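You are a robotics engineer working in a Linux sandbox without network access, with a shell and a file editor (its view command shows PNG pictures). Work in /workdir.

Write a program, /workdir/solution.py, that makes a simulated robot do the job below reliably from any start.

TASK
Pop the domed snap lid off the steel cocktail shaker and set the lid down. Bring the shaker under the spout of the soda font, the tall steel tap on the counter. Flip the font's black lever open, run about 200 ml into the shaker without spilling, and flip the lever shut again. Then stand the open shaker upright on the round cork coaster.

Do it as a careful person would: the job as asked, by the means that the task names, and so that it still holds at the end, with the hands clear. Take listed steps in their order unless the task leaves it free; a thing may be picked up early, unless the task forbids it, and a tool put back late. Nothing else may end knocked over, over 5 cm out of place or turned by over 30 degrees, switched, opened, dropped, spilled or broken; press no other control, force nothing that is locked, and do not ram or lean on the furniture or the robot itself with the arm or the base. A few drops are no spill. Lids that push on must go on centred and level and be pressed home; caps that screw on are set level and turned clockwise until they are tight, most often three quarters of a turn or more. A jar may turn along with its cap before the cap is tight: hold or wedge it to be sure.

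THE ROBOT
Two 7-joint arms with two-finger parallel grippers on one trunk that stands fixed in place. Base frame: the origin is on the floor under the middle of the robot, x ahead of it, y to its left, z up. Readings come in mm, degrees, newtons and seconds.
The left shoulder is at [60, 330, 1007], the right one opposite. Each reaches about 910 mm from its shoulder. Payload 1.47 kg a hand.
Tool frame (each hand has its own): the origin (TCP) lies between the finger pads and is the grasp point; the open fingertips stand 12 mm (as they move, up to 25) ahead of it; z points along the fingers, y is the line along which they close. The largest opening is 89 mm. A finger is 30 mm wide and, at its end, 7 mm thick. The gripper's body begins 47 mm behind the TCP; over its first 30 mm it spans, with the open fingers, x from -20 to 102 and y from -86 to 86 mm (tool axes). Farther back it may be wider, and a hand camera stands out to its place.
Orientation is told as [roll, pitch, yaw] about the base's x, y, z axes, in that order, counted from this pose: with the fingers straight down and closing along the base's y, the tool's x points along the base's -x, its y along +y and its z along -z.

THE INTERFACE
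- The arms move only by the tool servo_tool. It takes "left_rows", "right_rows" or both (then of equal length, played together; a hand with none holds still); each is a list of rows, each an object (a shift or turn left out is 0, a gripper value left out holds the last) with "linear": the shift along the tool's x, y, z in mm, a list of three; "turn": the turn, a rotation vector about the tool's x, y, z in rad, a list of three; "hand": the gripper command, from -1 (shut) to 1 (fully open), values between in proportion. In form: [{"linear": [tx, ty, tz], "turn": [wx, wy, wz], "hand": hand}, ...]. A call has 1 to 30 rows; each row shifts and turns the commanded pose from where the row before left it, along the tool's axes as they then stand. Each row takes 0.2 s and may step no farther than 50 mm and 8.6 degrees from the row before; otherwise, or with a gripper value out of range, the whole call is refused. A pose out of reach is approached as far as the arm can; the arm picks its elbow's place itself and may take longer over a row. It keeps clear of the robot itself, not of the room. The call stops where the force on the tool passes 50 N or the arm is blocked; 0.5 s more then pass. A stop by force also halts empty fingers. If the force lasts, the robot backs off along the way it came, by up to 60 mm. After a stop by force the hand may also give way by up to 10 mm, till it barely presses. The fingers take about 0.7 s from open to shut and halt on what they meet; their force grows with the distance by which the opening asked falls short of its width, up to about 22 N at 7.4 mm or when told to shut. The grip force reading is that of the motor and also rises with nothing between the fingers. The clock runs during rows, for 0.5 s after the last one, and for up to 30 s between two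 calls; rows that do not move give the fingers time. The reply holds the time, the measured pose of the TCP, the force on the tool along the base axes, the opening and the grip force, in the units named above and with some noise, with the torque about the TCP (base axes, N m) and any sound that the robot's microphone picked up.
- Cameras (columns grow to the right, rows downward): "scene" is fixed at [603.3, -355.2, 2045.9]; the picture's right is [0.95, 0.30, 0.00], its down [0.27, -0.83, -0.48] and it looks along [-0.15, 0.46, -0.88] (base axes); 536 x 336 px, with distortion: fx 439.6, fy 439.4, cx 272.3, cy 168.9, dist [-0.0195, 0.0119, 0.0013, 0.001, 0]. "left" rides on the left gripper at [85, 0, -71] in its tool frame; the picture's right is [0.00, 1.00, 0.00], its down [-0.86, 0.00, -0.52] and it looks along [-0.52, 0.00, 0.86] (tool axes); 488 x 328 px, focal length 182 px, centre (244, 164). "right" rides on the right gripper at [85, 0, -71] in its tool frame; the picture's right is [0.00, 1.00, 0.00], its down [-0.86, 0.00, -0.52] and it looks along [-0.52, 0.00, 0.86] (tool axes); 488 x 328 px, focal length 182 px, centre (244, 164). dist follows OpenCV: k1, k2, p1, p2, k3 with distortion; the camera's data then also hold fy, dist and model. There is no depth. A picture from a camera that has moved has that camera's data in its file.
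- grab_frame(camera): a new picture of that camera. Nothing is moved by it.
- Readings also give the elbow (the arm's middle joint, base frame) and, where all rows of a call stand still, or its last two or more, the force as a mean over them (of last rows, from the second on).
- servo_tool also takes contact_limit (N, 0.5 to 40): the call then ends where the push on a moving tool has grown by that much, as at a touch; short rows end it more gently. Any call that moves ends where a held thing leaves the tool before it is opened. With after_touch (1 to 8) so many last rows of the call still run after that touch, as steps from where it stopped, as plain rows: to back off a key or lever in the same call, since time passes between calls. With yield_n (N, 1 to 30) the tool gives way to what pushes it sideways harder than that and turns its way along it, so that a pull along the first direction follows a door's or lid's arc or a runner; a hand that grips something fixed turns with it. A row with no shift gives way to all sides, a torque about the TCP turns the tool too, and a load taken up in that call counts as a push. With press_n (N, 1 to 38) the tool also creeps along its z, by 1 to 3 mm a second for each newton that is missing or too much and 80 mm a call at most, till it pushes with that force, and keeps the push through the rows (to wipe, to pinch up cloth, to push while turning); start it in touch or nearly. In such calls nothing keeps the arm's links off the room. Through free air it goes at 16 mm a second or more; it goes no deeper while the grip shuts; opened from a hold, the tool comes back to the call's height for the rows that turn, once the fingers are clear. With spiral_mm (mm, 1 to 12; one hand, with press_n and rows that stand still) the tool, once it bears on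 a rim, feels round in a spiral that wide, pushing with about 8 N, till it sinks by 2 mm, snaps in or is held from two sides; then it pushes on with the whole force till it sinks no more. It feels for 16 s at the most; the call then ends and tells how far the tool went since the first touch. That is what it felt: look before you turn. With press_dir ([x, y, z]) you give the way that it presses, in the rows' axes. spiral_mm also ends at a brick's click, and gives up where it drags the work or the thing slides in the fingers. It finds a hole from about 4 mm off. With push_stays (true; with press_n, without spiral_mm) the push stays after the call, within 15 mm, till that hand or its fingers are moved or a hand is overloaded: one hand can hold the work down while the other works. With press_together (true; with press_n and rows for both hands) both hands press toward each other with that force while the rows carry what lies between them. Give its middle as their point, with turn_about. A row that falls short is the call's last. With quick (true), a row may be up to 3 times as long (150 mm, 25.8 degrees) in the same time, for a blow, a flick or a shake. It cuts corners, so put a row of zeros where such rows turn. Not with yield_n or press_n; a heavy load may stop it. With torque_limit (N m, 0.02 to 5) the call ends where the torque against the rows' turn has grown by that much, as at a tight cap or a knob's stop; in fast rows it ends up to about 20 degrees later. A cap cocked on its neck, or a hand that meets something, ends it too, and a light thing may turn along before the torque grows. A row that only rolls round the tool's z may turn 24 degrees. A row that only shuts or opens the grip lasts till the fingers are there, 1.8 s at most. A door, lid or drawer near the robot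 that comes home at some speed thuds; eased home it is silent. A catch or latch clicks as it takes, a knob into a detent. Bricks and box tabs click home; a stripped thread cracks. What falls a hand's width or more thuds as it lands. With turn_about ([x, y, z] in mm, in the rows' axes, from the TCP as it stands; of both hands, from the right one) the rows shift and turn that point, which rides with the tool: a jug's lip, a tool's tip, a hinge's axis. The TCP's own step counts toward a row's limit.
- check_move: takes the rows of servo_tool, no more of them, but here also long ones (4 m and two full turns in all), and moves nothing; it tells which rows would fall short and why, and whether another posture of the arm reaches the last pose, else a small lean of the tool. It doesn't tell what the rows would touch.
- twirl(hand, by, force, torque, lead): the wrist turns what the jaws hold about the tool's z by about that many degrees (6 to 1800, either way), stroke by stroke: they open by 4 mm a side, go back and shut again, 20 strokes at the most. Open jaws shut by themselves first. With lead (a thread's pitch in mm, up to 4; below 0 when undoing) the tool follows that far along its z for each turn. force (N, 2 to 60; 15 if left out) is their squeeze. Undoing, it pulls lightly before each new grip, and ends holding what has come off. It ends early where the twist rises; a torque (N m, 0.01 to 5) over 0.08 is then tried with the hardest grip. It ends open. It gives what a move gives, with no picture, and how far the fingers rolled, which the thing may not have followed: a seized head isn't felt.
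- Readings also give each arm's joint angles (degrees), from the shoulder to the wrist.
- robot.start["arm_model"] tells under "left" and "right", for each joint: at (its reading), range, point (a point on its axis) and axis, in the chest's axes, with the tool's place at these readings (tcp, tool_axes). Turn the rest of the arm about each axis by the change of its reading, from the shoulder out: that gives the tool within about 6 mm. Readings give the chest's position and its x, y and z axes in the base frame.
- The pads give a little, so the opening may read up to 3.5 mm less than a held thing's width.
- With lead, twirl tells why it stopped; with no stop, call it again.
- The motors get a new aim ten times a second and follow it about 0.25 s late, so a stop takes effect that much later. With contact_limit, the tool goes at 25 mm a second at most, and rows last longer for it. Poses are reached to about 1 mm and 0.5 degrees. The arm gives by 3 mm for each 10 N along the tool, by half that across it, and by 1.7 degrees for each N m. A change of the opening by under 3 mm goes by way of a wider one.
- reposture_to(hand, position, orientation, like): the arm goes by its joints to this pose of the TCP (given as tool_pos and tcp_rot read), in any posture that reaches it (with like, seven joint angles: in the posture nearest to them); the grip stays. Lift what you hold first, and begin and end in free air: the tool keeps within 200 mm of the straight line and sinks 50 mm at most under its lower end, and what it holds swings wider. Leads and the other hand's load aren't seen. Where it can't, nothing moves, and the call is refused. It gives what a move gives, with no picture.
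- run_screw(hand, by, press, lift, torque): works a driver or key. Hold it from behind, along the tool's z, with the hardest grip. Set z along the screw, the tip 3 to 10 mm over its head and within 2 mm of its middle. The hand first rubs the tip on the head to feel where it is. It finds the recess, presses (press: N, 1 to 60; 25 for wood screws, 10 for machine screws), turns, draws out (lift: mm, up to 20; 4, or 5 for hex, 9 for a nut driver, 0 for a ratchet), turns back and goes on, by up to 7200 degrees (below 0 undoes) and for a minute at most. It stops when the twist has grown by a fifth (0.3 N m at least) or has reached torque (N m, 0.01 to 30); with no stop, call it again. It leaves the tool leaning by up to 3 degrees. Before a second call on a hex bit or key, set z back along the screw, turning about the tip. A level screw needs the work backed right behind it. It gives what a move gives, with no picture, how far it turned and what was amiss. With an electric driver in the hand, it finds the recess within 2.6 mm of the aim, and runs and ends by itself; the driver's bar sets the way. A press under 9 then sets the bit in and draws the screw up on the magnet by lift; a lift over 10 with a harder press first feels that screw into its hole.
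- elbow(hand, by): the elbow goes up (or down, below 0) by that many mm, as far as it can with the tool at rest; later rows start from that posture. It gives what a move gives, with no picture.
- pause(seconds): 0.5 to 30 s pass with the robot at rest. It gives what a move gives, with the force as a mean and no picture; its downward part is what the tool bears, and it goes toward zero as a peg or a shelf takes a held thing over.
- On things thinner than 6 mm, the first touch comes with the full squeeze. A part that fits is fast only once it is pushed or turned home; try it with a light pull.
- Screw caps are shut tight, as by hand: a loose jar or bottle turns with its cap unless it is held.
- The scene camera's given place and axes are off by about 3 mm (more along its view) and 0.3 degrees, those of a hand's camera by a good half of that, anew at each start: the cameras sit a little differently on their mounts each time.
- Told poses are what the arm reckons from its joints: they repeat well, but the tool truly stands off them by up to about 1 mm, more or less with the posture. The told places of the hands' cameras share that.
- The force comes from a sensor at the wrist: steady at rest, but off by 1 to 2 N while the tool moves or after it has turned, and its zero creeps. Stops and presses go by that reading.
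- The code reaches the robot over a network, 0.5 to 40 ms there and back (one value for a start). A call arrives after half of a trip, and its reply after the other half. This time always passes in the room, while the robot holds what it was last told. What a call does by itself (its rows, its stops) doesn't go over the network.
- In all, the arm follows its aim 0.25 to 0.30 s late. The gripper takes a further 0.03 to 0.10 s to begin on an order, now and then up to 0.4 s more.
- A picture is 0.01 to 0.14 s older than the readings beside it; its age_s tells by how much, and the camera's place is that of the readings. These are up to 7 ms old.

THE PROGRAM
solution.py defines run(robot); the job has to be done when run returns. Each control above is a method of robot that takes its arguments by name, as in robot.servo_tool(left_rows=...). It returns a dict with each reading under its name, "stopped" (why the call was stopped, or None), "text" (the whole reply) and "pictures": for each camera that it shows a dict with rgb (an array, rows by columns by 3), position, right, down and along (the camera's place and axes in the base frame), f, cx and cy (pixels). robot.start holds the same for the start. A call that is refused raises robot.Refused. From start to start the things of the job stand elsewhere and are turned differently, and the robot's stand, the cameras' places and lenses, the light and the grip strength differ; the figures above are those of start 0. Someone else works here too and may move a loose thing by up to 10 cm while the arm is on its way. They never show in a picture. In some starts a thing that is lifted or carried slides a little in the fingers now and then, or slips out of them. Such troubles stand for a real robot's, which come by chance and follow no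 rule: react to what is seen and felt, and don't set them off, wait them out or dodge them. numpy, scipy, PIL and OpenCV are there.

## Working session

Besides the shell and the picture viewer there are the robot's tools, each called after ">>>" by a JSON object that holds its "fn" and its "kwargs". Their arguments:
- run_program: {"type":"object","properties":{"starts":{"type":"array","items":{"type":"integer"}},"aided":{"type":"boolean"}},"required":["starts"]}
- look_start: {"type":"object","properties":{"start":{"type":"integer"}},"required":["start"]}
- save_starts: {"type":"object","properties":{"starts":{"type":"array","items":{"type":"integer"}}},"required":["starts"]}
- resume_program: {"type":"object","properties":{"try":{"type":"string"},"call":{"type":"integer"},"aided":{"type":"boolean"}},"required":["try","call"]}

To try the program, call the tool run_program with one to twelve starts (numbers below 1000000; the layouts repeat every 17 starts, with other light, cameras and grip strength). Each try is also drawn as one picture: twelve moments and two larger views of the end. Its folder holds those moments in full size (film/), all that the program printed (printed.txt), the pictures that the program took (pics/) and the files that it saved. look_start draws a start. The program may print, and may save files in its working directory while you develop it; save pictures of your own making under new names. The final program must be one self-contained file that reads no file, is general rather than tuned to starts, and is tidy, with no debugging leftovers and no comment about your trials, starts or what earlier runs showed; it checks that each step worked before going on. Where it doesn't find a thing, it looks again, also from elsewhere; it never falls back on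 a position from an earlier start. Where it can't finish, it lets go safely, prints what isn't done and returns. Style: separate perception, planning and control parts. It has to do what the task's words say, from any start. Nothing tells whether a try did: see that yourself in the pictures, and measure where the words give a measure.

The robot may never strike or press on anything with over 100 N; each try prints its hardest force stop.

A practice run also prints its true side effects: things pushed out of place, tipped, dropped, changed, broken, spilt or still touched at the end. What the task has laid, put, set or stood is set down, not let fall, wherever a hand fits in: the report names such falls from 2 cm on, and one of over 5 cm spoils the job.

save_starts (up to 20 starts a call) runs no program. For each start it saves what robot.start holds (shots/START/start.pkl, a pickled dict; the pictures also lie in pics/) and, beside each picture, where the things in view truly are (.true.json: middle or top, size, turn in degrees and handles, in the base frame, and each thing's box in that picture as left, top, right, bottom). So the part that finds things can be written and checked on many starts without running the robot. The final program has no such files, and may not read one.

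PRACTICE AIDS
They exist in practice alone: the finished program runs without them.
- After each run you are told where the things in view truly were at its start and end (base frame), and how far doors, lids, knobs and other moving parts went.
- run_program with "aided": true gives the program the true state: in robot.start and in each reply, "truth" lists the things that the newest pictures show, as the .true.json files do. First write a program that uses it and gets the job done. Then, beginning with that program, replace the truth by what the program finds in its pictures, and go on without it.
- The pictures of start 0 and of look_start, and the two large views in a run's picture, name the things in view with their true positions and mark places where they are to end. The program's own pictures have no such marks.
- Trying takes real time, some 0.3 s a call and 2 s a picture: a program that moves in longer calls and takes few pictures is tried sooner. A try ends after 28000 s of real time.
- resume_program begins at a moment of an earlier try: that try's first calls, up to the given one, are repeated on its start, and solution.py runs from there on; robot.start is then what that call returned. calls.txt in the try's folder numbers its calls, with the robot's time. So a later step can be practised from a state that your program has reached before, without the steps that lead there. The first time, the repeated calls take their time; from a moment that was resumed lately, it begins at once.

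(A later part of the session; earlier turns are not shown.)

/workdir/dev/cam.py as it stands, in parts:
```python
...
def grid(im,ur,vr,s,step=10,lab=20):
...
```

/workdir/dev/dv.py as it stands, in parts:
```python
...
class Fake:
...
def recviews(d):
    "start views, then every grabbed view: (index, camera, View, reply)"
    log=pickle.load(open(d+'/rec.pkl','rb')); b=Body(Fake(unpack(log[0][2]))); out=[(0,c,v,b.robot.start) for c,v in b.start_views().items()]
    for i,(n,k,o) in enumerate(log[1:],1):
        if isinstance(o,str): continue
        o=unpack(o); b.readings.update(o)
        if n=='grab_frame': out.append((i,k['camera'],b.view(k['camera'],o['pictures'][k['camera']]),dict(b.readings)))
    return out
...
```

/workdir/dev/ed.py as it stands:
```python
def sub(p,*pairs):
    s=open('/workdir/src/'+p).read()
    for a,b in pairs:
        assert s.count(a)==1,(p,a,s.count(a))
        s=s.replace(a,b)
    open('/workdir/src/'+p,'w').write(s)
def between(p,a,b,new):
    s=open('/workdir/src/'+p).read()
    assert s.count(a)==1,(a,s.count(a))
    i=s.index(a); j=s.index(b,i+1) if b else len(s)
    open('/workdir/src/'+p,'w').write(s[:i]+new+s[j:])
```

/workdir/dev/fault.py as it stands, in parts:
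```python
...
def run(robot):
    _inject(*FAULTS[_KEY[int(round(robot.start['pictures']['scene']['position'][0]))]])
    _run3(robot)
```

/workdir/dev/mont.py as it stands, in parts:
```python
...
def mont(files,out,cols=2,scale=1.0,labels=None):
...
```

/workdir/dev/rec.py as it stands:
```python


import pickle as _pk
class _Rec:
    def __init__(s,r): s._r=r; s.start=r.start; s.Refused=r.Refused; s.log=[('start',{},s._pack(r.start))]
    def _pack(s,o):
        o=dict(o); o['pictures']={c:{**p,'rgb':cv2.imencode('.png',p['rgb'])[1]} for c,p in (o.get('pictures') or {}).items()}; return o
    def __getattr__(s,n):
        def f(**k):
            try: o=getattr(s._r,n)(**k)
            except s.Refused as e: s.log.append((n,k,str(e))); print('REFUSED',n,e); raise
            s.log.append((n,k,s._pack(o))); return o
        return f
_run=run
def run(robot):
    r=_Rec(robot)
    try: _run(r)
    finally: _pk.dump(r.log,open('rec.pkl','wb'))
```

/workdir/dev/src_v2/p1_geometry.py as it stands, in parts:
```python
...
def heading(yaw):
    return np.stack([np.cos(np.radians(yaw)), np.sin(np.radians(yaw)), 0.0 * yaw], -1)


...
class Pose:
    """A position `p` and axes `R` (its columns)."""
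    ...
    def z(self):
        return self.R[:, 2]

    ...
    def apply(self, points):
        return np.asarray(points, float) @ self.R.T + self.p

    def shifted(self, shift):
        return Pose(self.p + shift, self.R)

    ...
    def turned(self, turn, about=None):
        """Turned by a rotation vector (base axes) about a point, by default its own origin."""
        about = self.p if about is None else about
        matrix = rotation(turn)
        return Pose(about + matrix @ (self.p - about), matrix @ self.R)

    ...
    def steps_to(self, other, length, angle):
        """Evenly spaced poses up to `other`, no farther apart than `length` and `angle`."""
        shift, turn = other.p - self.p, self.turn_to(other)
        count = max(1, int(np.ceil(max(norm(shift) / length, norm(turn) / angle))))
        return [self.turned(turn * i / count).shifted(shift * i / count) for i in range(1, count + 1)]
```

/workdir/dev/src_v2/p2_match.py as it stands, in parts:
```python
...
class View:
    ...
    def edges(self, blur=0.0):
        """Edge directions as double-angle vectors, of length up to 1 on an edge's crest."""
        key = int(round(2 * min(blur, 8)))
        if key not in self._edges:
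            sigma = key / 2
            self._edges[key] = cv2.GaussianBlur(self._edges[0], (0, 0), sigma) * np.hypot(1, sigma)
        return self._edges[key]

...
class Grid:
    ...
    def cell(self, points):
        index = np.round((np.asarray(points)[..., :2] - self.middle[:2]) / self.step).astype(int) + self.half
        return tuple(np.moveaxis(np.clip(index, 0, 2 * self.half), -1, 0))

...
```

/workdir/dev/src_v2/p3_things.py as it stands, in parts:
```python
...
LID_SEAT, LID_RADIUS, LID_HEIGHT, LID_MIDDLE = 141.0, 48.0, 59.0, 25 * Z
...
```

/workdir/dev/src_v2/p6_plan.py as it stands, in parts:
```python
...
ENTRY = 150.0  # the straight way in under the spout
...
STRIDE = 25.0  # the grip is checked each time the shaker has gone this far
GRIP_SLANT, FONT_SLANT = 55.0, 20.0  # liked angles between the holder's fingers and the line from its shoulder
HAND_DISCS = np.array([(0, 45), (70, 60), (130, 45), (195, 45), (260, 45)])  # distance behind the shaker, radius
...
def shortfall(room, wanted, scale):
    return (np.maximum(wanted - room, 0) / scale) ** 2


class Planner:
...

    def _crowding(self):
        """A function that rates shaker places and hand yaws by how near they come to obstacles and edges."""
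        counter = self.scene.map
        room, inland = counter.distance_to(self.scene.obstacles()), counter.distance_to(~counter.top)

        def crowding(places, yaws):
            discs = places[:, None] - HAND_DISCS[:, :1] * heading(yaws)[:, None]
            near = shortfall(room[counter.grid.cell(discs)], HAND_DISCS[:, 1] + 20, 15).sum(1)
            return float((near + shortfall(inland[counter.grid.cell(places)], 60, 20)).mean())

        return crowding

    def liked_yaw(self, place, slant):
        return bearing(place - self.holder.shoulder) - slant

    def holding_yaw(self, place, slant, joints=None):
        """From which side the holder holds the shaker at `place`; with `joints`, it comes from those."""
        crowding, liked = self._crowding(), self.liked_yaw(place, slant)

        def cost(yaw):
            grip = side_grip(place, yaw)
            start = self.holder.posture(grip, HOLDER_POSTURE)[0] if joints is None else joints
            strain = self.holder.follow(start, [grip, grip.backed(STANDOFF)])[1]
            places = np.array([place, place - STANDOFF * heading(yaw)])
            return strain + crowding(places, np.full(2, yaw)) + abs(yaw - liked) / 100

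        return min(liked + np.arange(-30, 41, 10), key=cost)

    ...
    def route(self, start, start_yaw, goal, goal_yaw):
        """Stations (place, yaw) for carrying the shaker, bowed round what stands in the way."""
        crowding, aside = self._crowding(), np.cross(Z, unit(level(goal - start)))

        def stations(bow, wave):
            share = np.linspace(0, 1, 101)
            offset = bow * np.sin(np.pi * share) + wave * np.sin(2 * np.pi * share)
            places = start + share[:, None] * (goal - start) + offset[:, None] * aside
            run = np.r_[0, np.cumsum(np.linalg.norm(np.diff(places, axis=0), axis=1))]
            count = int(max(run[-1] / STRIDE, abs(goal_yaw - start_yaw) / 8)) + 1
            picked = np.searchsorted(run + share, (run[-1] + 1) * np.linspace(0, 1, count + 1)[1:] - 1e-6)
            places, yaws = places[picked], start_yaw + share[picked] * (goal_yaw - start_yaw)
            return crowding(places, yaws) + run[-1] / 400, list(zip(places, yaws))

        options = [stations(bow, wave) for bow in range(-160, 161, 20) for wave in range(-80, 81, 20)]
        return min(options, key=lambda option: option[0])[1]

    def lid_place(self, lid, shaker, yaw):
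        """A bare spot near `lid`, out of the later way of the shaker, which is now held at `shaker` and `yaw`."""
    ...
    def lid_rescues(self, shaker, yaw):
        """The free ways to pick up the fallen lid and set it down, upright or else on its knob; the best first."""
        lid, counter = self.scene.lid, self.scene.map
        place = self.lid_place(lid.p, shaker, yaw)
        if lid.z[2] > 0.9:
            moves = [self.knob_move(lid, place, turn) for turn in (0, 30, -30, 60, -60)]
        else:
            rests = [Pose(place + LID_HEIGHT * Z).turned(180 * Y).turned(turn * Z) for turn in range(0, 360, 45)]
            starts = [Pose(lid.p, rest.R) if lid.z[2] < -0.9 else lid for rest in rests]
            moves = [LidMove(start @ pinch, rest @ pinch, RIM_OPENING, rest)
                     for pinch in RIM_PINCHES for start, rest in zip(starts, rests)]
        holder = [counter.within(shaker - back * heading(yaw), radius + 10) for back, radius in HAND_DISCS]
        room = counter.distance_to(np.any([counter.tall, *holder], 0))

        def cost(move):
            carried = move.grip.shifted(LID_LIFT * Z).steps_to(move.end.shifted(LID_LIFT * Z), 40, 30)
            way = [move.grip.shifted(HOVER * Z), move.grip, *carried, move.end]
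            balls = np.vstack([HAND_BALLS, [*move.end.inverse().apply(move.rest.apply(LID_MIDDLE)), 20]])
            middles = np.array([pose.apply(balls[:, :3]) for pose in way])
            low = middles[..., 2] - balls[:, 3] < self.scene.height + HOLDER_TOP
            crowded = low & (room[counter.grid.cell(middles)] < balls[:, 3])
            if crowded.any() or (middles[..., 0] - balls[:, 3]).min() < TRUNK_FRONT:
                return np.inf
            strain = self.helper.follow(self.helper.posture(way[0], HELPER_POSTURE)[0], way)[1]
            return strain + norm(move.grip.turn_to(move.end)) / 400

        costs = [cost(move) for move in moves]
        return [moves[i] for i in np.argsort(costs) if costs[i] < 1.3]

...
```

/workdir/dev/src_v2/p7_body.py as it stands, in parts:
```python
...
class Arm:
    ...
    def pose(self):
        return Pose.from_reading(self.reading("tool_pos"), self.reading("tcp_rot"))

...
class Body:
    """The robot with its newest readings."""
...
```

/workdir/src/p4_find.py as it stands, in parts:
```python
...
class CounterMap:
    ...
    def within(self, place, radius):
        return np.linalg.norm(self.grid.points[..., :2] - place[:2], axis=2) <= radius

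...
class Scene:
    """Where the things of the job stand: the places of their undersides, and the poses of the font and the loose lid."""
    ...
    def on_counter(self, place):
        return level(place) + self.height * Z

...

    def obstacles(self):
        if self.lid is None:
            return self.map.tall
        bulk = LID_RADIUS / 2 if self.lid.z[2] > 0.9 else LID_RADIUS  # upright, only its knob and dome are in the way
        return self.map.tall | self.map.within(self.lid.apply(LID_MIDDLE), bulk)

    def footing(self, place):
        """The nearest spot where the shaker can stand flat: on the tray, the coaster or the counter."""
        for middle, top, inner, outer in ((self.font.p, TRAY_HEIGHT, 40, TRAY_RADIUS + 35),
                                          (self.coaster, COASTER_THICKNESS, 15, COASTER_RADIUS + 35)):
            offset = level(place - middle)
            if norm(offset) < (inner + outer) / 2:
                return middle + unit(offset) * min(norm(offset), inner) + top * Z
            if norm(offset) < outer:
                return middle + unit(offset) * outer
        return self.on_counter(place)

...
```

View /workdir/runs/025_start33/film.png

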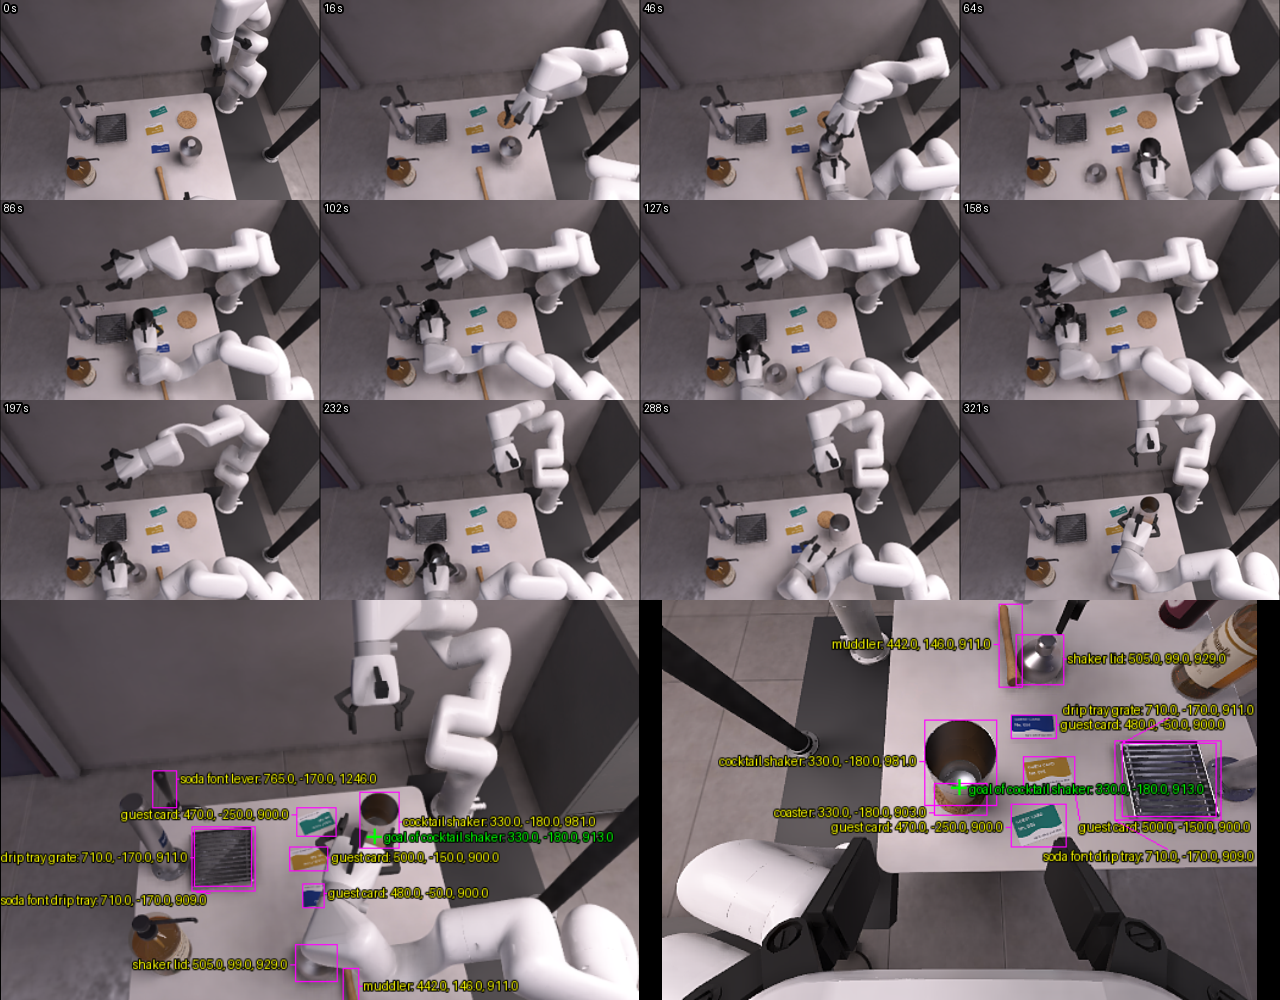

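```bash
cd /workdir; for s in $(seq 30 41); do echo -n "$s:$(grep -c 'STOP left' runs/024_start$s/trace.txt) "; done; echo; cat > /tmp/e.py <<'EOF'
exec(open('/workdir/dev/ed.py').read())
between('p6_plan.py','    def _crowding','    def liked_yaw','''    def _crowding(self, lifted):
        """A function that rates shaker places and hand yaws by how near they come to obstacles and edges."""
        counter, lid = self.scene.map, self.scene.lid
        room, lid_room, inland = map(counter.distance_to, (counter.tall, self.scene.lid_cells(), ~counter.top))
        hand_passes_over = lifted and lid is not None and is_upright(lid)
        lid_weights = np.where(HAND_DISCS[:, 0] == 0, 5, 0.02 if hand_passes_over else 1)

        def crowding(places, yaws):
            cells = counter.grid.cell(places[:, None] - HAND_DISCS[:, :1] * heading(yaws)[:, None])
            to_things, to_lid = (shortfall(gaps[cells], HAND_DISCS[:, 1] + 20, 15) for gaps in (room, lid_room))
            return to_things.sum(1) + to_lid @ lid_weights + shortfall(inland[counter.grid.cell(places)], 60, 20)

        return crowding

''')
sub('p6_plan.py',("crowding, liked = self._crowding(), ","crowding, liked = self._crowding(lifted=False), "),
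("crowding(places, np.full(2, yaw)) +","crowding(places, np.full(2, yaw)).mean() +"),
("crowding, aside = self._crowding(), ","crowding, aside = self._crowding(lifted=True), "),
("return crowding(places, yaws) + run[-1] / 400,","return crowding(places, yaws).sum() + run[-1] / STRIDE,"),
("        if lid.z[2] > 0.9:\n            moves","        if is_upright(lid):\n            moves"))
between('p4_find.py','    def obstacles','    def footing','''    def lid_cells(self):
        """The cells of the map where the loose lid is in the way; upright, only with its knob and dome."""
        if self.lid is None:
            return np.zeros_like(self.map.top)
        return self.map.within(self.lid.apply(LID_MIDDLE), LID_RADIUS / 2 if is_upright(self.lid) else LID_RADIUS)

''')
sub('p1_geometry.py',('''        return [self.turned(turn * i / count).shifted(shift * i / count) for i in range(1, count + 1)]
''','''        return [self.turned(turn * i / count).shifted(shift * i / count) for i in range(1, count + 1)]


def is_upright(pose):
    return pose.z[2] > 0.9
'''))
EOF
python3 /tmp/e.py; cat > dev/w22.py <<'EOF'
exec(open('/workdir/dev/dv.py').read())
ims=[]
for n,lid in ((33,None),(33,(600,65)),(33,(520,-60)),(34,None),(34,(420,60)),(38,None),(32,(560,130)),(30,(400,-30))):
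    d=f'/workdir/runs/024_start{n}'; R=recviews(d); V=[r[2] for r in R if r[0]<=7]; sc=Scene(V,V[-3:])
    b=Body(Fake(R[0][3])); pl=Planner(sc,b.left.model,b.right.model)
    y0=pl.holding_yaw(sc.shaker,GRIP_SLANT)
    sc.lid=Pose(sc.on_counter(lid)) if lid else Pose(pl.lid_place(sc.shaker,sc.shaker,y0))
    y1=pl.holding_yaw(sc.font.p,FONT_SLANT); e=sc.font.p-ENTRY*heading(y1); y2=pl.holding_yaw(sc.coaster,GRIP_SLANT)
    im=np.zeros((*sc.map.top.shape,3),np.uint8); im[sc.map.top]=90; im[sc.map.bare]=150; im[sc.map.tall]=(0,0,200); im[sc.lid_cells()]=(255,255,0)
    im=cv2.resize(im,None,fx=2,fy=2,interpolation=cv2.INTER_NEAREST)
    def px(p): c=sc.map.grid.cell(p); return int(2*c[1]),int(2*c[0])
    for col,a in (((0,255,0),(sc.shaker,y0,e,y1)),((255,0,255),(e,y1,sc.font.p,y1)),((0,255,255),(e,y1,sc.coaster,y2))):
        for p,y in pl.route(*a): cv2.circle(im,px(p),2,col,-1); cv2.line(im,px(p),px(p-60*heading(y)),col,1)
    cv2.circle(im,px(sc.coaster),20,(0,120,255),1); print(n,sc.lid.p.round(),round(y0),round(y1),round(y2))
    ims.append(np.ascontiguousarray(im[::-1,::-1][:,100:440]))
mont(ims,'view/m.png',4,1)
EOF
python3 dev/w22.py
```

```text
30:1 31:1 32:1 33:1 34:1 35:1 36:1 37:1 38:1 39:1 40:1 41:1 
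33 [270. -65. 906.] -90 -58 -117
33 [600.  65. 906.] -90 -48 -117
33 [520. -60. 906.] -90 -58 -117
34 [265.  85. 900.] -83 -68 -138
34 [420.  60. 900.] -83 -68 -88
38 [360.  40. 900.] -83 -48 -103
32 [560. 130. 900.] -86 -70 -107
30 [400. -30. 900.] -86 -55 -85
```

View /workdir/view/m.png

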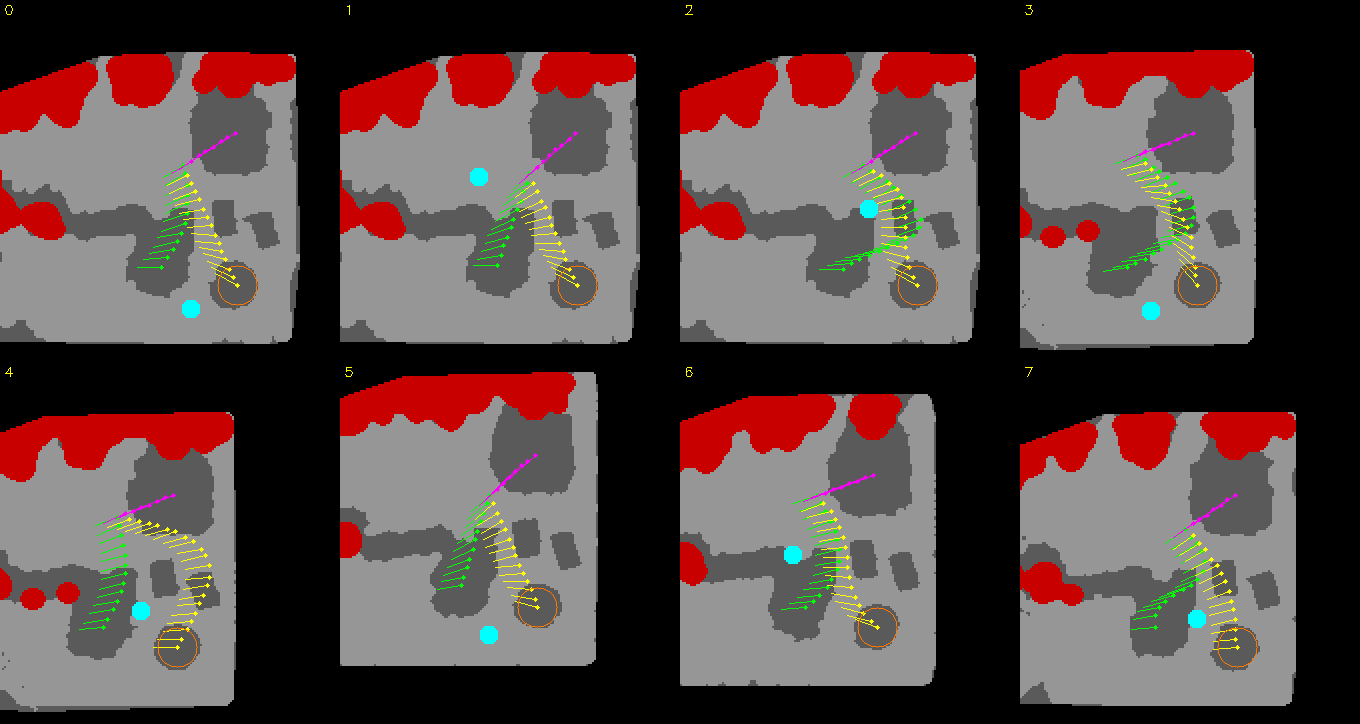

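```bash
cd /workdir && ls && ls src dev && wc -l src/* && cat dev/mk.sh
```

```text
__pycache__
dev
pics
runs
shots
solution.py
src
start0
view
dev:
calls.py
cam.py
drop.py
dv.py
e1.py
e2.py
e3.py
e4.py
e5.py
e6.py
ed.py
fault.py
fitshape.py
g1.py
k1.py
k2.py
k3.py
k4.py
lib.py
logs.py
mk.sh
mont.py
near.py
rec.py
src_v1
src_v2
trace.py
v1.py
v10.py
v2.py
v3.py
v4.py
v5.py
v6.py
v7.py
v8.py
v9.py
w1.py
w10.py
w11.py
w12.py
w13.py
w14.py
w15.py
w16.py
w17.py
w18.py
w19.py
w2.py
w20.py
w21.py
w22.py
w3.py
w4.py
w5.py
w6.py
w7.py
w8.py
w9.py
weigh.py

src:
p0_head.py
p1_geometry.py
p2_match.py
p3_things.py
p4_find.py
p5_kin.py
p6_plan.py
p7_body.py
p8_hands.py
p9_job.py
   23 src/p0_head.py
  113 src/p1_geometry.py
  261 src/p2_match.py
   37 src/p3_things.py
  278 src/p4_find.py
   63 src/p5_kin.py
  190 src/p6_plan.py
  148 src/p7_body.py
  250 src/p8_hands.py
  268 src/p9_job.py
 1631 total
#!/bin/bash
cd /workdir
if [ "$1" = final ]; then cat src/p*.py > solution.py; else cat src/p*.py dev/rec.py dev/trace.py > solution.py; fi
python3 -m py_compile solution.py && wc -l solution.py
```

```bash
cd /workdir && cat src/p0* src/p1* src/p2* src/p3*
```

```text
"""Open a cocktail shaker, fill it at the soda font and stand it on the coaster.

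One hand (the holder) grips the shaker from the side and keeps it; the other (the helper)
pops the lid, works the lever and serves as a movable camera.

The file has four parts: geometry, perception, planning and control. Lengths are in mm,
angles in degrees unless a name says otherwise, forces in newtons, times in seconds.
"""
import copy
import itertools
import warnings
from collections import namedtuple

import cv2
import numpy as np
from scipy import ndimage
from scipy.spatial.transform import Rotation


class Trouble(Exception):
    """A step could not be done, even after trying again."""


# ======================================================================================
# Geometry
# ======================================================================================

X, Y, Z = np.eye(3)
FINGERS_DOWN = np.diag([-1.0, 1.0, -1.0])


def norm(vector):
    return float(np.linalg.norm(vector))


def unit(vectors):
    vectors = np.asarray(vectors, float)
    return vectors / np.maximum(np.linalg.norm(vectors, axis=-1, keepdims=True), 1e-9)


def level(vector):
    """The horizontal part of a vector."""
    return np.array([vector[0], vector[1], 0.0])


def heading(yaw):
    return np.stack([np.cos(np.radians(yaw)), np.sin(np.radians(yaw)), 0.0 * yaw], -1)


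def bearing(vector):
    return float(np.degrees(np.arctan2(vector[1], vector[0])))


def angle_between(a, b):
    return float(np.degrees(np.arccos(np.clip(unit(a) @ unit(b), -1, 1))))


def distance_to_line(points, start, end):
    """Horizontal distances of points from the stretch between `start` and `end`."""
    offset, along = (points - start)[..., :2], (end - start)[..., :2]
    share = np.clip((offset * along).sum(-1) / np.maximum((along * along).sum(-1), 1e-6), 0, 1)
    return np.linalg.norm(offset - share[..., None] * along, axis=-1)


def box(xs, ys, zs):
    """All points with these coordinates."""
    return np.array(list(itertools.product(xs, ys, zs)), float)


def rotation(turn):
    """The matrix of a rotation vector that is given in degrees."""
    return Rotation.from_rotvec(np.radians(turn)).as_matrix()


def pointing(yaw, pitch):
    """Tool axes: fingers along `yaw` and `pitch` below level, closing level, camera on top."""
    z = heading(yaw) * np.cos(np.radians(pitch)) - Z * np.sin(np.radians(pitch))
    y = heading(yaw - 90)
    return np.column_stack([np.cross(y, z), y, z])


class Pose:
    """A position `p` and axes `R` (its columns)."""

    def __init__(self, p, R=None):
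        self.p = np.array(p, float)
        self.R = np.eye(3) if R is None else np.array(R, float)

    @classmethod
    def from_reading(cls, position, rpy):
        return cls(position, Rotation.from_euler("xyz", rpy, degrees=True).as_matrix() @ FINGERS_DOWN)

    def rpy(self):
        with warnings.catch_warnings():
            warnings.simplefilter("ignore")
            return Rotation.from_matrix(self.R @ FINGERS_DOWN.T).as_euler("xyz", degrees=True)

    @property
    def z(self):
        return self.R[:, 2]

    def __matmul__(self, other):
        return Pose(self.apply(other.p), self.R @ other.R)

    def inverse(self):
        return Pose(-self.p @ self.R, self.R.T)

    def apply(self, points):
        return np.asarray(points, float) @ self.R.T + self.p

    def shifted(self, shift):
        return Pose(self.p + shift, self.R)

    def backed(self, distance):
        return self.shifted(-distance * self.z)

    def turned(self, turn, about=None):
        """Turned by a rotation vector (base axes) about a point, by default its own origin."""
        about = self.p if about is None else about
        matrix = rotation(turn)
        return Pose(about + matrix @ (self.p - about), matrix @ self.R)

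    def turn_to(self, other):
        return np.degrees(Rotation.from_matrix(other.R @ self.R.T).as_rotvec())

    def steps_to(self, other, length, angle):
        """Evenly spaced poses up to `other`, no farther apart than `length` and `angle`."""
        shift, turn = other.p - self.p, self.turn_to(other)
        count = max(1, int(np.ceil(max(norm(shift) / length, norm(turn) / angle))))
        return [self.turned(turn * i / count).shifted(shift * i / count) for i in range(1, count + 1)]


def is_upright(pose):
    return pose.z[2] > 0.9


# ======================================================================================
# Perception: pictures, and shapes matched to their edges
# ======================================================================================

CAMERA_ERROR = 3.0
HAND_ROOM = 150.0  # nothing is searched for this near to a camera: the hand is there


class View:
    """One picture with its camera, its edge directions and the parts that the robot hides."""

    def __init__(self, picture, covers=()):
        self.rgb = np.asarray(picture["rgb"], np.float32)[..., :3]
        self.eye = np.array(picture["position"], float)
        self.axes = np.array([picture[key] for key in ("right", "down", "along")], float)
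        self.focal = np.array([picture["f"], picture.get("fy", picture["f"])], float)
        self.centre = np.array([picture["cx"], picture["cy"]], float) - 0.5
        self.lens = picture.get("dist")
        self.clear = self._clear_of(covers)
        self._edges = {0: self._edge_directions()}
        self.tint = self._tint()

    def project(self, points):
        """Pixels of points in the base frame; those beside or behind the camera get -1000."""
        local = (np.asarray(points, float) - self.eye) @ self.axes.T
        depth = np.maximum(local[..., 2], 1e-3)
        x, y = local[..., 0] / depth, local[..., 1] / depth
        r2 = x * x + y * y
        if self.lens is not None:
            k1, k2, p1, p2, k3 = self.lens
            gain = 1 + r2 * (k1 + r2 * (k2 + r2 * k3))
            x, y = (x * gain + 2 * p1 * x * y + p2 * (r2 + 2 * x * x),
                    y * gain + 2 * p2 * x * y + p1 * (r2 + 2 * y * y))
        pixels = np.stack([x, y], -1) * self.focal + self.centre
        return np.where(r2[..., None] < 30, pixels, -1000).astype(np.float32)

    def behind(self, covers):
        """The same view, with what the convex point sets in `covers` hide left out."""
        view = copy.copy(self)
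        view.clear = self.clear * self._clear_of(covers)
        view._edges = {0: self._edges[0] * view.clear[..., None]}
        return view

    def pixels_per_mm(self, point):
        return self.focal[0] / max(norm(point - self.eye), 30)

    @staticmethod
    def sample(image, pixels):
        """Values of an image at a two-dimensional array of pixels; zero outside of it."""
        return cv2.remap(image, pixels, None, cv2.INTER_LINEAR, borderMode=cv2.BORDER_CONSTANT)

    def edges(self, blur=0.0):
        """Edge directions as double-angle vectors, of length up to 1 on an edge's crest."""
        key = int(round(2 * min(blur, 8)))
        if key not in self._edges:
            sigma = key / 2
            self._edges[key] = cv2.GaussianBlur(self._edges[0], (0, 0), sigma) * np.hypot(1, sigma)
        return self._edges[key]

    def _edge_directions(self):
        smooth = cv2.GaussianBlur(np.sqrt(self.rgb + 8), (0, 0), 0.7)
        gx, gy = cv2.Scharr(smooth, -1, 1, 0), cv2.Scharr(smooth, -1, 0, 1)
        xx, yy, xy = (gx * gx).sum(-1), (gy * gy).sum(-1), (gx * gy).sum(-1)
        energy = xx + yy
        floor = 8 * np.percentile(energy, 35) + 8
        scale = self.clear / (cv2.dilate(energy, np.ones((3, 3))) + floor)
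        return np.dstack([(yy - xx) * scale, -2 * xy * scale]).astype(np.float32)

    def _tint(self):
        """Log red/green, green/blue and brightness, relative to the bright part of the picture."""
        red, green, blue = np.moveaxis(np.log(cv2.GaussianBlur(self.rgb, (0, 0), 1) + 6), -1, 0)
        tint = np.dstack([red - green, green - blue, green])
        open_part = tint[self.clear > 0] if self.clear.any() else tint[0]
        return tint - np.median(open_part[open_part[:, 2] >= np.percentile(open_part[:, 2], 80)], 0)

    def _clear_of(self, covers):
        """1 where none of the convex point sets in `covers` hides the scene."""
        clear = np.ones(self.rgb.shape[:2], np.float32)
        for points in covers:
            pixels = self.project(points)
            pixels = pixels[pixels[:, 0] != -1000]
            if len(pixels) > 2:
                cv2.fillConvexPoly(clear, cv2.convexHull(np.round(pixels).astype(np.int32)), 0)
        return clear


class Lathe:
    """A solid of revolution: (height, radius) pairs along the z of `place`.

    `creases` are the indices of those pairs whose circle shows as a line on the surface.
    """

    def __init__(self, profile, creases=(), place=Pose([0, 0, 0])):
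        self.heights, self.radii = np.array(list(profile), float).T
        self.creases = set(creases)
        self.place = place

    def radius(self, height):
        return np.interp(height, self.heights, self.radii, left=0, right=0)

    def contains(self, points):
        local = self.place.inverse().apply(points)
        inside = (local[..., 2] > self.heights[0] + 0.5) & (local[..., 2] < self.heights[-1] - 0.5)
        return inside & (np.hypot(local[..., 0], local[..., 1]) < self.radius(local[..., 2]) - 0.7)

    def lines(self, eye, spacing):
        """Points on the outline and the creases as seen from `eye`, and their tangents."""
        eye = self.place.inverse().apply(eye)
        reach, azimuth = max(np.hypot(*eye[:2]), 1e-6), np.arctan2(eye[1], eye[0])
        rise, growth = np.diff(self.heights), np.diff(self.radii)
        points, tangents = [], []

        def outward(angles):
            return np.column_stack([np.cos(angles), np.sin(angles), np.zeros(len(angles))])

        for height, radius, dh, dr in zip(self.heights, self.radii, rise, growth):
            cosine = (radius + dr / max(dh, 1e-6) * (eye[2] - height)) / reach
            count = int(round(np.hypot(dh, dr) / spacing))
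            if abs(cosine) < 1 and count:
                share = ((np.arange(count) + 0.5) / count)[:, None]
                for out in outward(azimuth + np.array([-1, 1]) * np.arccos(cosine)):
                    along = dr * out + dh * Z
                    points.append(radius * out + height * Z + share * along)
                    tangents.append(np.tile(along, (count, 1)))

        faces = [(0, -1), *zip(rise, -growth), (0, 1)]
        for i, (height, radius) in enumerate(zip(self.heights, self.radii)):
            out = outward(np.linspace(0, 2 * np.pi, max(6, int(2 * np.pi * radius / spacing)), endpoint=False))
            circle = radius * out + height * Z
            below, above = [((eye - circle) * (a * out + b * Z)).sum(1) > 0 for a, b in faces[i:i + 2]]
            shown = below | above if i in self.creases else below != above
            points.append(circle[shown])
            tangents.append(np.cross(Z, out[shown]))
        return self.place.apply(np.vstack(points)), unit(np.vstack(tangents)) @ self.place.R.T


class Shape:
    """A rigid thing made of lathes.

    Parts in `screens` hide lines but are not matched. `shown` is the least share of it that should be in sight.
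    """

    def __init__(self, parts, screens=(), spacing=5.0, shown=0.45):
        self.parts, self.screens, self.spacing, self.shown = list(parts), list(screens), spacing, shown

    def pooled(self, per_view):
        """One score from those of several views; what is hardly in sight counts as hardly fitting."""
        fit, seen = np.sum(per_view, 0)
        return fit / np.maximum(seen, self.shown * min(2.7, len(per_view)))

    def template(self, pose, view):
        """The visible line points at `pose`, their double-angle directions in `view`, and their weights."""
        eye = pose.inverse().apply(view.eye)
        points, tangents = map(np.vstack, zip(*[part.lines(eye, self.spacing) for part in self.parts]))
        sight = points[:, None] + unit(eye - points)[:, None] * np.geomspace(3, 220, 36)[:, None]
        hidden = np.any([part.contains(sight).any(1) for part in self.parts + self.screens], 0)
        points, tangents = pose.apply(points[~hidden]), tangents[~hidden] @ pose.R.T
        along = view.project(points + tangents) - view.project(points)
        angle = 2 * np.arctan2(along[:, 1], along[:, 0])
        weights = np.minimum(np.linalg.norm(along, axis=1) * np.linalg.norm(points - view.eye, axis=1), view.focal[0])
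        return points, np.column_stack([np.cos(angle), np.sin(angle)]), weights / max(weights.sum(), 1e-6)


Match = namedtuple("Match", "pose score")


def best_of(matches):
    return max(matches, key=lambda match: match.score)


def view_scores(shape, pose, view, moves, spread):
    """For each move (shift and turn) of `pose`: the fit to the view's edges, and the share in sight."""
    points, directions, weights = shape.template(pose, view)
    if not len(points):
        return np.zeros((2, len(moves)))
    moved = (points - pose.p) @ rotation(moves[:, 3:]).transpose(0, 2, 1) + (pose.p + moves[:, :3])[:, None]
    pixels = view.project(moved)
    edges = view.edges(spread * view.pixels_per_mm(points.mean(0)))
    return np.array([(view.sample(edges, pixels) * directions).sum(2), view.sample(view.clear, pixels)]) @ weights


def scores(shape, pose, views, moves, step):
    spread = np.hypot(0.45 * step, CAMERA_ERROR / 2 if len(views) > 1 else 0)
    return shape.pooled([view_scores(shape, pose, view, moves, spread) for view in views])


def score(shape, pose, views):
    """How well a shape fits at `pose` (0 to 1), allowing for each camera's mounting error."""
    best = []
    for view in views:
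        reach = CAMERA_ERROR + 0.003 * norm(pose.p - view.eye)
        nudges = np.array(list(itertools.product(np.linspace(-reach, reach, 7), repeat=2))) @ view.axes[:2]
        result = view_scores(shape, pose, view, np.hstack([nudges, 0 * nudges]), 0.6)
        best.append(result[:, np.argmax(result[0])])
    return float(shape.pooled(best))


def refine(shape, pose, views, shifts=(X, Y), turns=(), steps=(3, 1.5, 0.6), pivot=0 * Z):
    """Improve a pose from coarse to fine by the given shifts, and turns about the shape's `pivot`."""
    arm = pose.R @ pivot
    freedoms = np.array([[*shift, 0, 0, 0] for shift in shifts]
                        + [[*np.cross(arm, np.radians(turn)), *turn] for turn in turns])
    trials = np.array(list(itertools.product(range(-2, 3), repeat=len(freedoms))), float)
    trials = trials[np.argsort(np.abs(trials).sum(1))]
    for step in steps:
        moves = step * trials @ freedoms
        for _ in range(3):
            best = np.argmax(scores(shape, pose, views, moves, step))
            pose = pose.turned(moves[best, 3:]).shifted(moves[best, :3])
            if np.abs(trials[best]).max() < 2:
                break
    return Match(pose, score(shape, pose, views))


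class Grid:
    """Square cells on a level plane, around `middle`."""

    def __init__(self, middle, half_size, step):
        self.step = step
        self.half = np.ceil(np.broadcast_to(half_size, 2) / step).astype(int)
        self.middle = np.array(middle, float)
        i, j = np.mgrid[-self.half[0]:self.half[0] + 1, -self.half[1]:self.half[1] + 1]
        self.points = self.middle + step * np.dstack([i, j, 0 * i])
        self.shape = i.shape

    def cell(self, points):
        index = np.round((np.asarray(points)[..., :2] - self.middle[:2]) / self.step).astype(int) + self.half
        return tuple(np.moveaxis(np.clip(index, 0, 2 * self.half), -1, 0))

    def disc(self, radius):
        """A round mask of cells."""
        reach = np.arange(-int(radius / self.step), int(radius / self.step) + 1) * self.step
        return (np.hypot(*np.meshgrid(reach, reach)) <= radius).astype(np.uint8)

    def peaks(self, values, count, apart=30):
        crest = values == ndimage.maximum_filter(values, int(2 * apart / self.step) + 1)
        order = np.argsort(-values[crest])[:count]
        return [tuple(index) for index in np.argwhere(crest)[order]]


def score_map(shape, grid, views, patch=72):
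    """The score of `shape` standing on each cell of a grid."""
    values = np.zeros(grid.shape)
    size = int(patch / grid.step)
    for i, j in itertools.product(range(0, grid.shape[0], size), range(0, grid.shape[1], size)):
        cells = grid.points[i:i + size, j:j + size]
        middle = cells.mean((0, 1))
        shifts = (cells - middle).reshape(-1, 3)
        fit = scores(shape, Pose(middle), views, np.hstack([shifts, 0 * shifts]), grid.step)
        values[i:i + size, j:j + size] = fit.reshape(cells.shape[:2])
    for view in views:
        values[np.linalg.norm(grid.points + 100 * Z - view.eye, axis=2) < HAND_ROOM] = 0
    return values


def search(shape, grid, views, patch=72):
    """The best upright match of a shape anywhere on a grid."""
    starts = grid.peaks(score_map(shape, grid, views, patch), 4)
    return best_of(refine(shape, Pose(grid.points[cell]), views) for cell in starts)


# ======================================================================================
# Perception: the things of the job
# ======================================================================================


def pipe(start, end, radius):
    """A straight tube between two points of the x-z plane."""
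    start, end = np.array([start[0], 0.0, start[1]]), np.array([end[0], 0.0, end[1]])
    z = unit(end - start)
    return Lathe([(0, radius), (norm(end - start), radius)], place=Pose(start, np.column_stack([np.cross(Y, z), Y, z])))


# The shaker, its lid and the coaster have their origins in the middle of their undersides.
TIN_HEIGHT, TIN_RADIUS = 150.0, 44.0
GRIP_HEIGHT, GRIP_WIDTH, TAPER = 75.0, 77.5, 0.157  # where it is held, its width there, and per mm higher
LID_SEAT, LID_RADIUS, LID_HEIGHT, LID_MIDDLE = 141.0, 48.0, 59.0, 25 * Z
LID_LYING = 125.0  # the lid's tilt when it rests on its dome and its knob
COASTER_RADIUS, COASTER_THICKNESS = 50.0, 6.0
LID_PROFILE = [(0, LID_RADIUS), (14.5, 47.5), (26.5, 41), (32.5, 30), (40, 16), (LID_HEIGHT, 16)]
TIN = Lathe([(0, 32), (109.5, 41.3), (TIN_HEIGHT, TIN_RADIUS)], creases=(0, 1, 2))
OPEN_SHAKER = Shape([TIN])
SHAKER_MOUTH = Shape([Lathe(zip(TIN.heights[1:], TIN.radii[1:]), creases=(1,))], spacing=3, shown=0.85)
SHUT_SHAKER = Shape([TIN, Lathe(LID_PROFILE, (0, 4, 5), Pose(LID_SEAT * Z))])
LID = Shape([Lathe(LID_PROFILE, (0, 4, 5))], shown=0.7)
COASTER = Shape([Lathe([(0, COASTER_RADIUS), (COASTER_THICKNESS, COASTER_RADIUS)])])

# The font has its origin on the counter under the spout, and its x towards the column.
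SPOUT_HEIGHT, TRAY_HEIGHT, TRAY_RADIUS = 204.0, 18.0, 106.0
LEVER_PIVOT = np.array([55.0, 0.0, 268.0])
COLUMN_PROFILE = [(0, 45), (6, 45), (6.1, 26), (297, 26)]
COLUMN = Lathe(COLUMN_PROFILE, (1, 3), Pose(130 * X))
VALVE = Lathe([(243, 13), (276, 13)], (1,), Pose(level(LEVER_PIVOT)))
HANDLE = Lathe([(8, 4.5), (33, 4.5), (39, 7), (117, 11), (124, 5)], (), Pose(LEVER_PIVOT))
SPOUT = [pipe(a, b, 7) for a, b in itertools.pairwise([(0, SPOUT_HEIGHT), (0, 232), (6, 247), (21, 255), (105, 255)])]
FONT = Shape([COLUMN, VALVE, HANDLE, *SPOUT], spacing=4)
```

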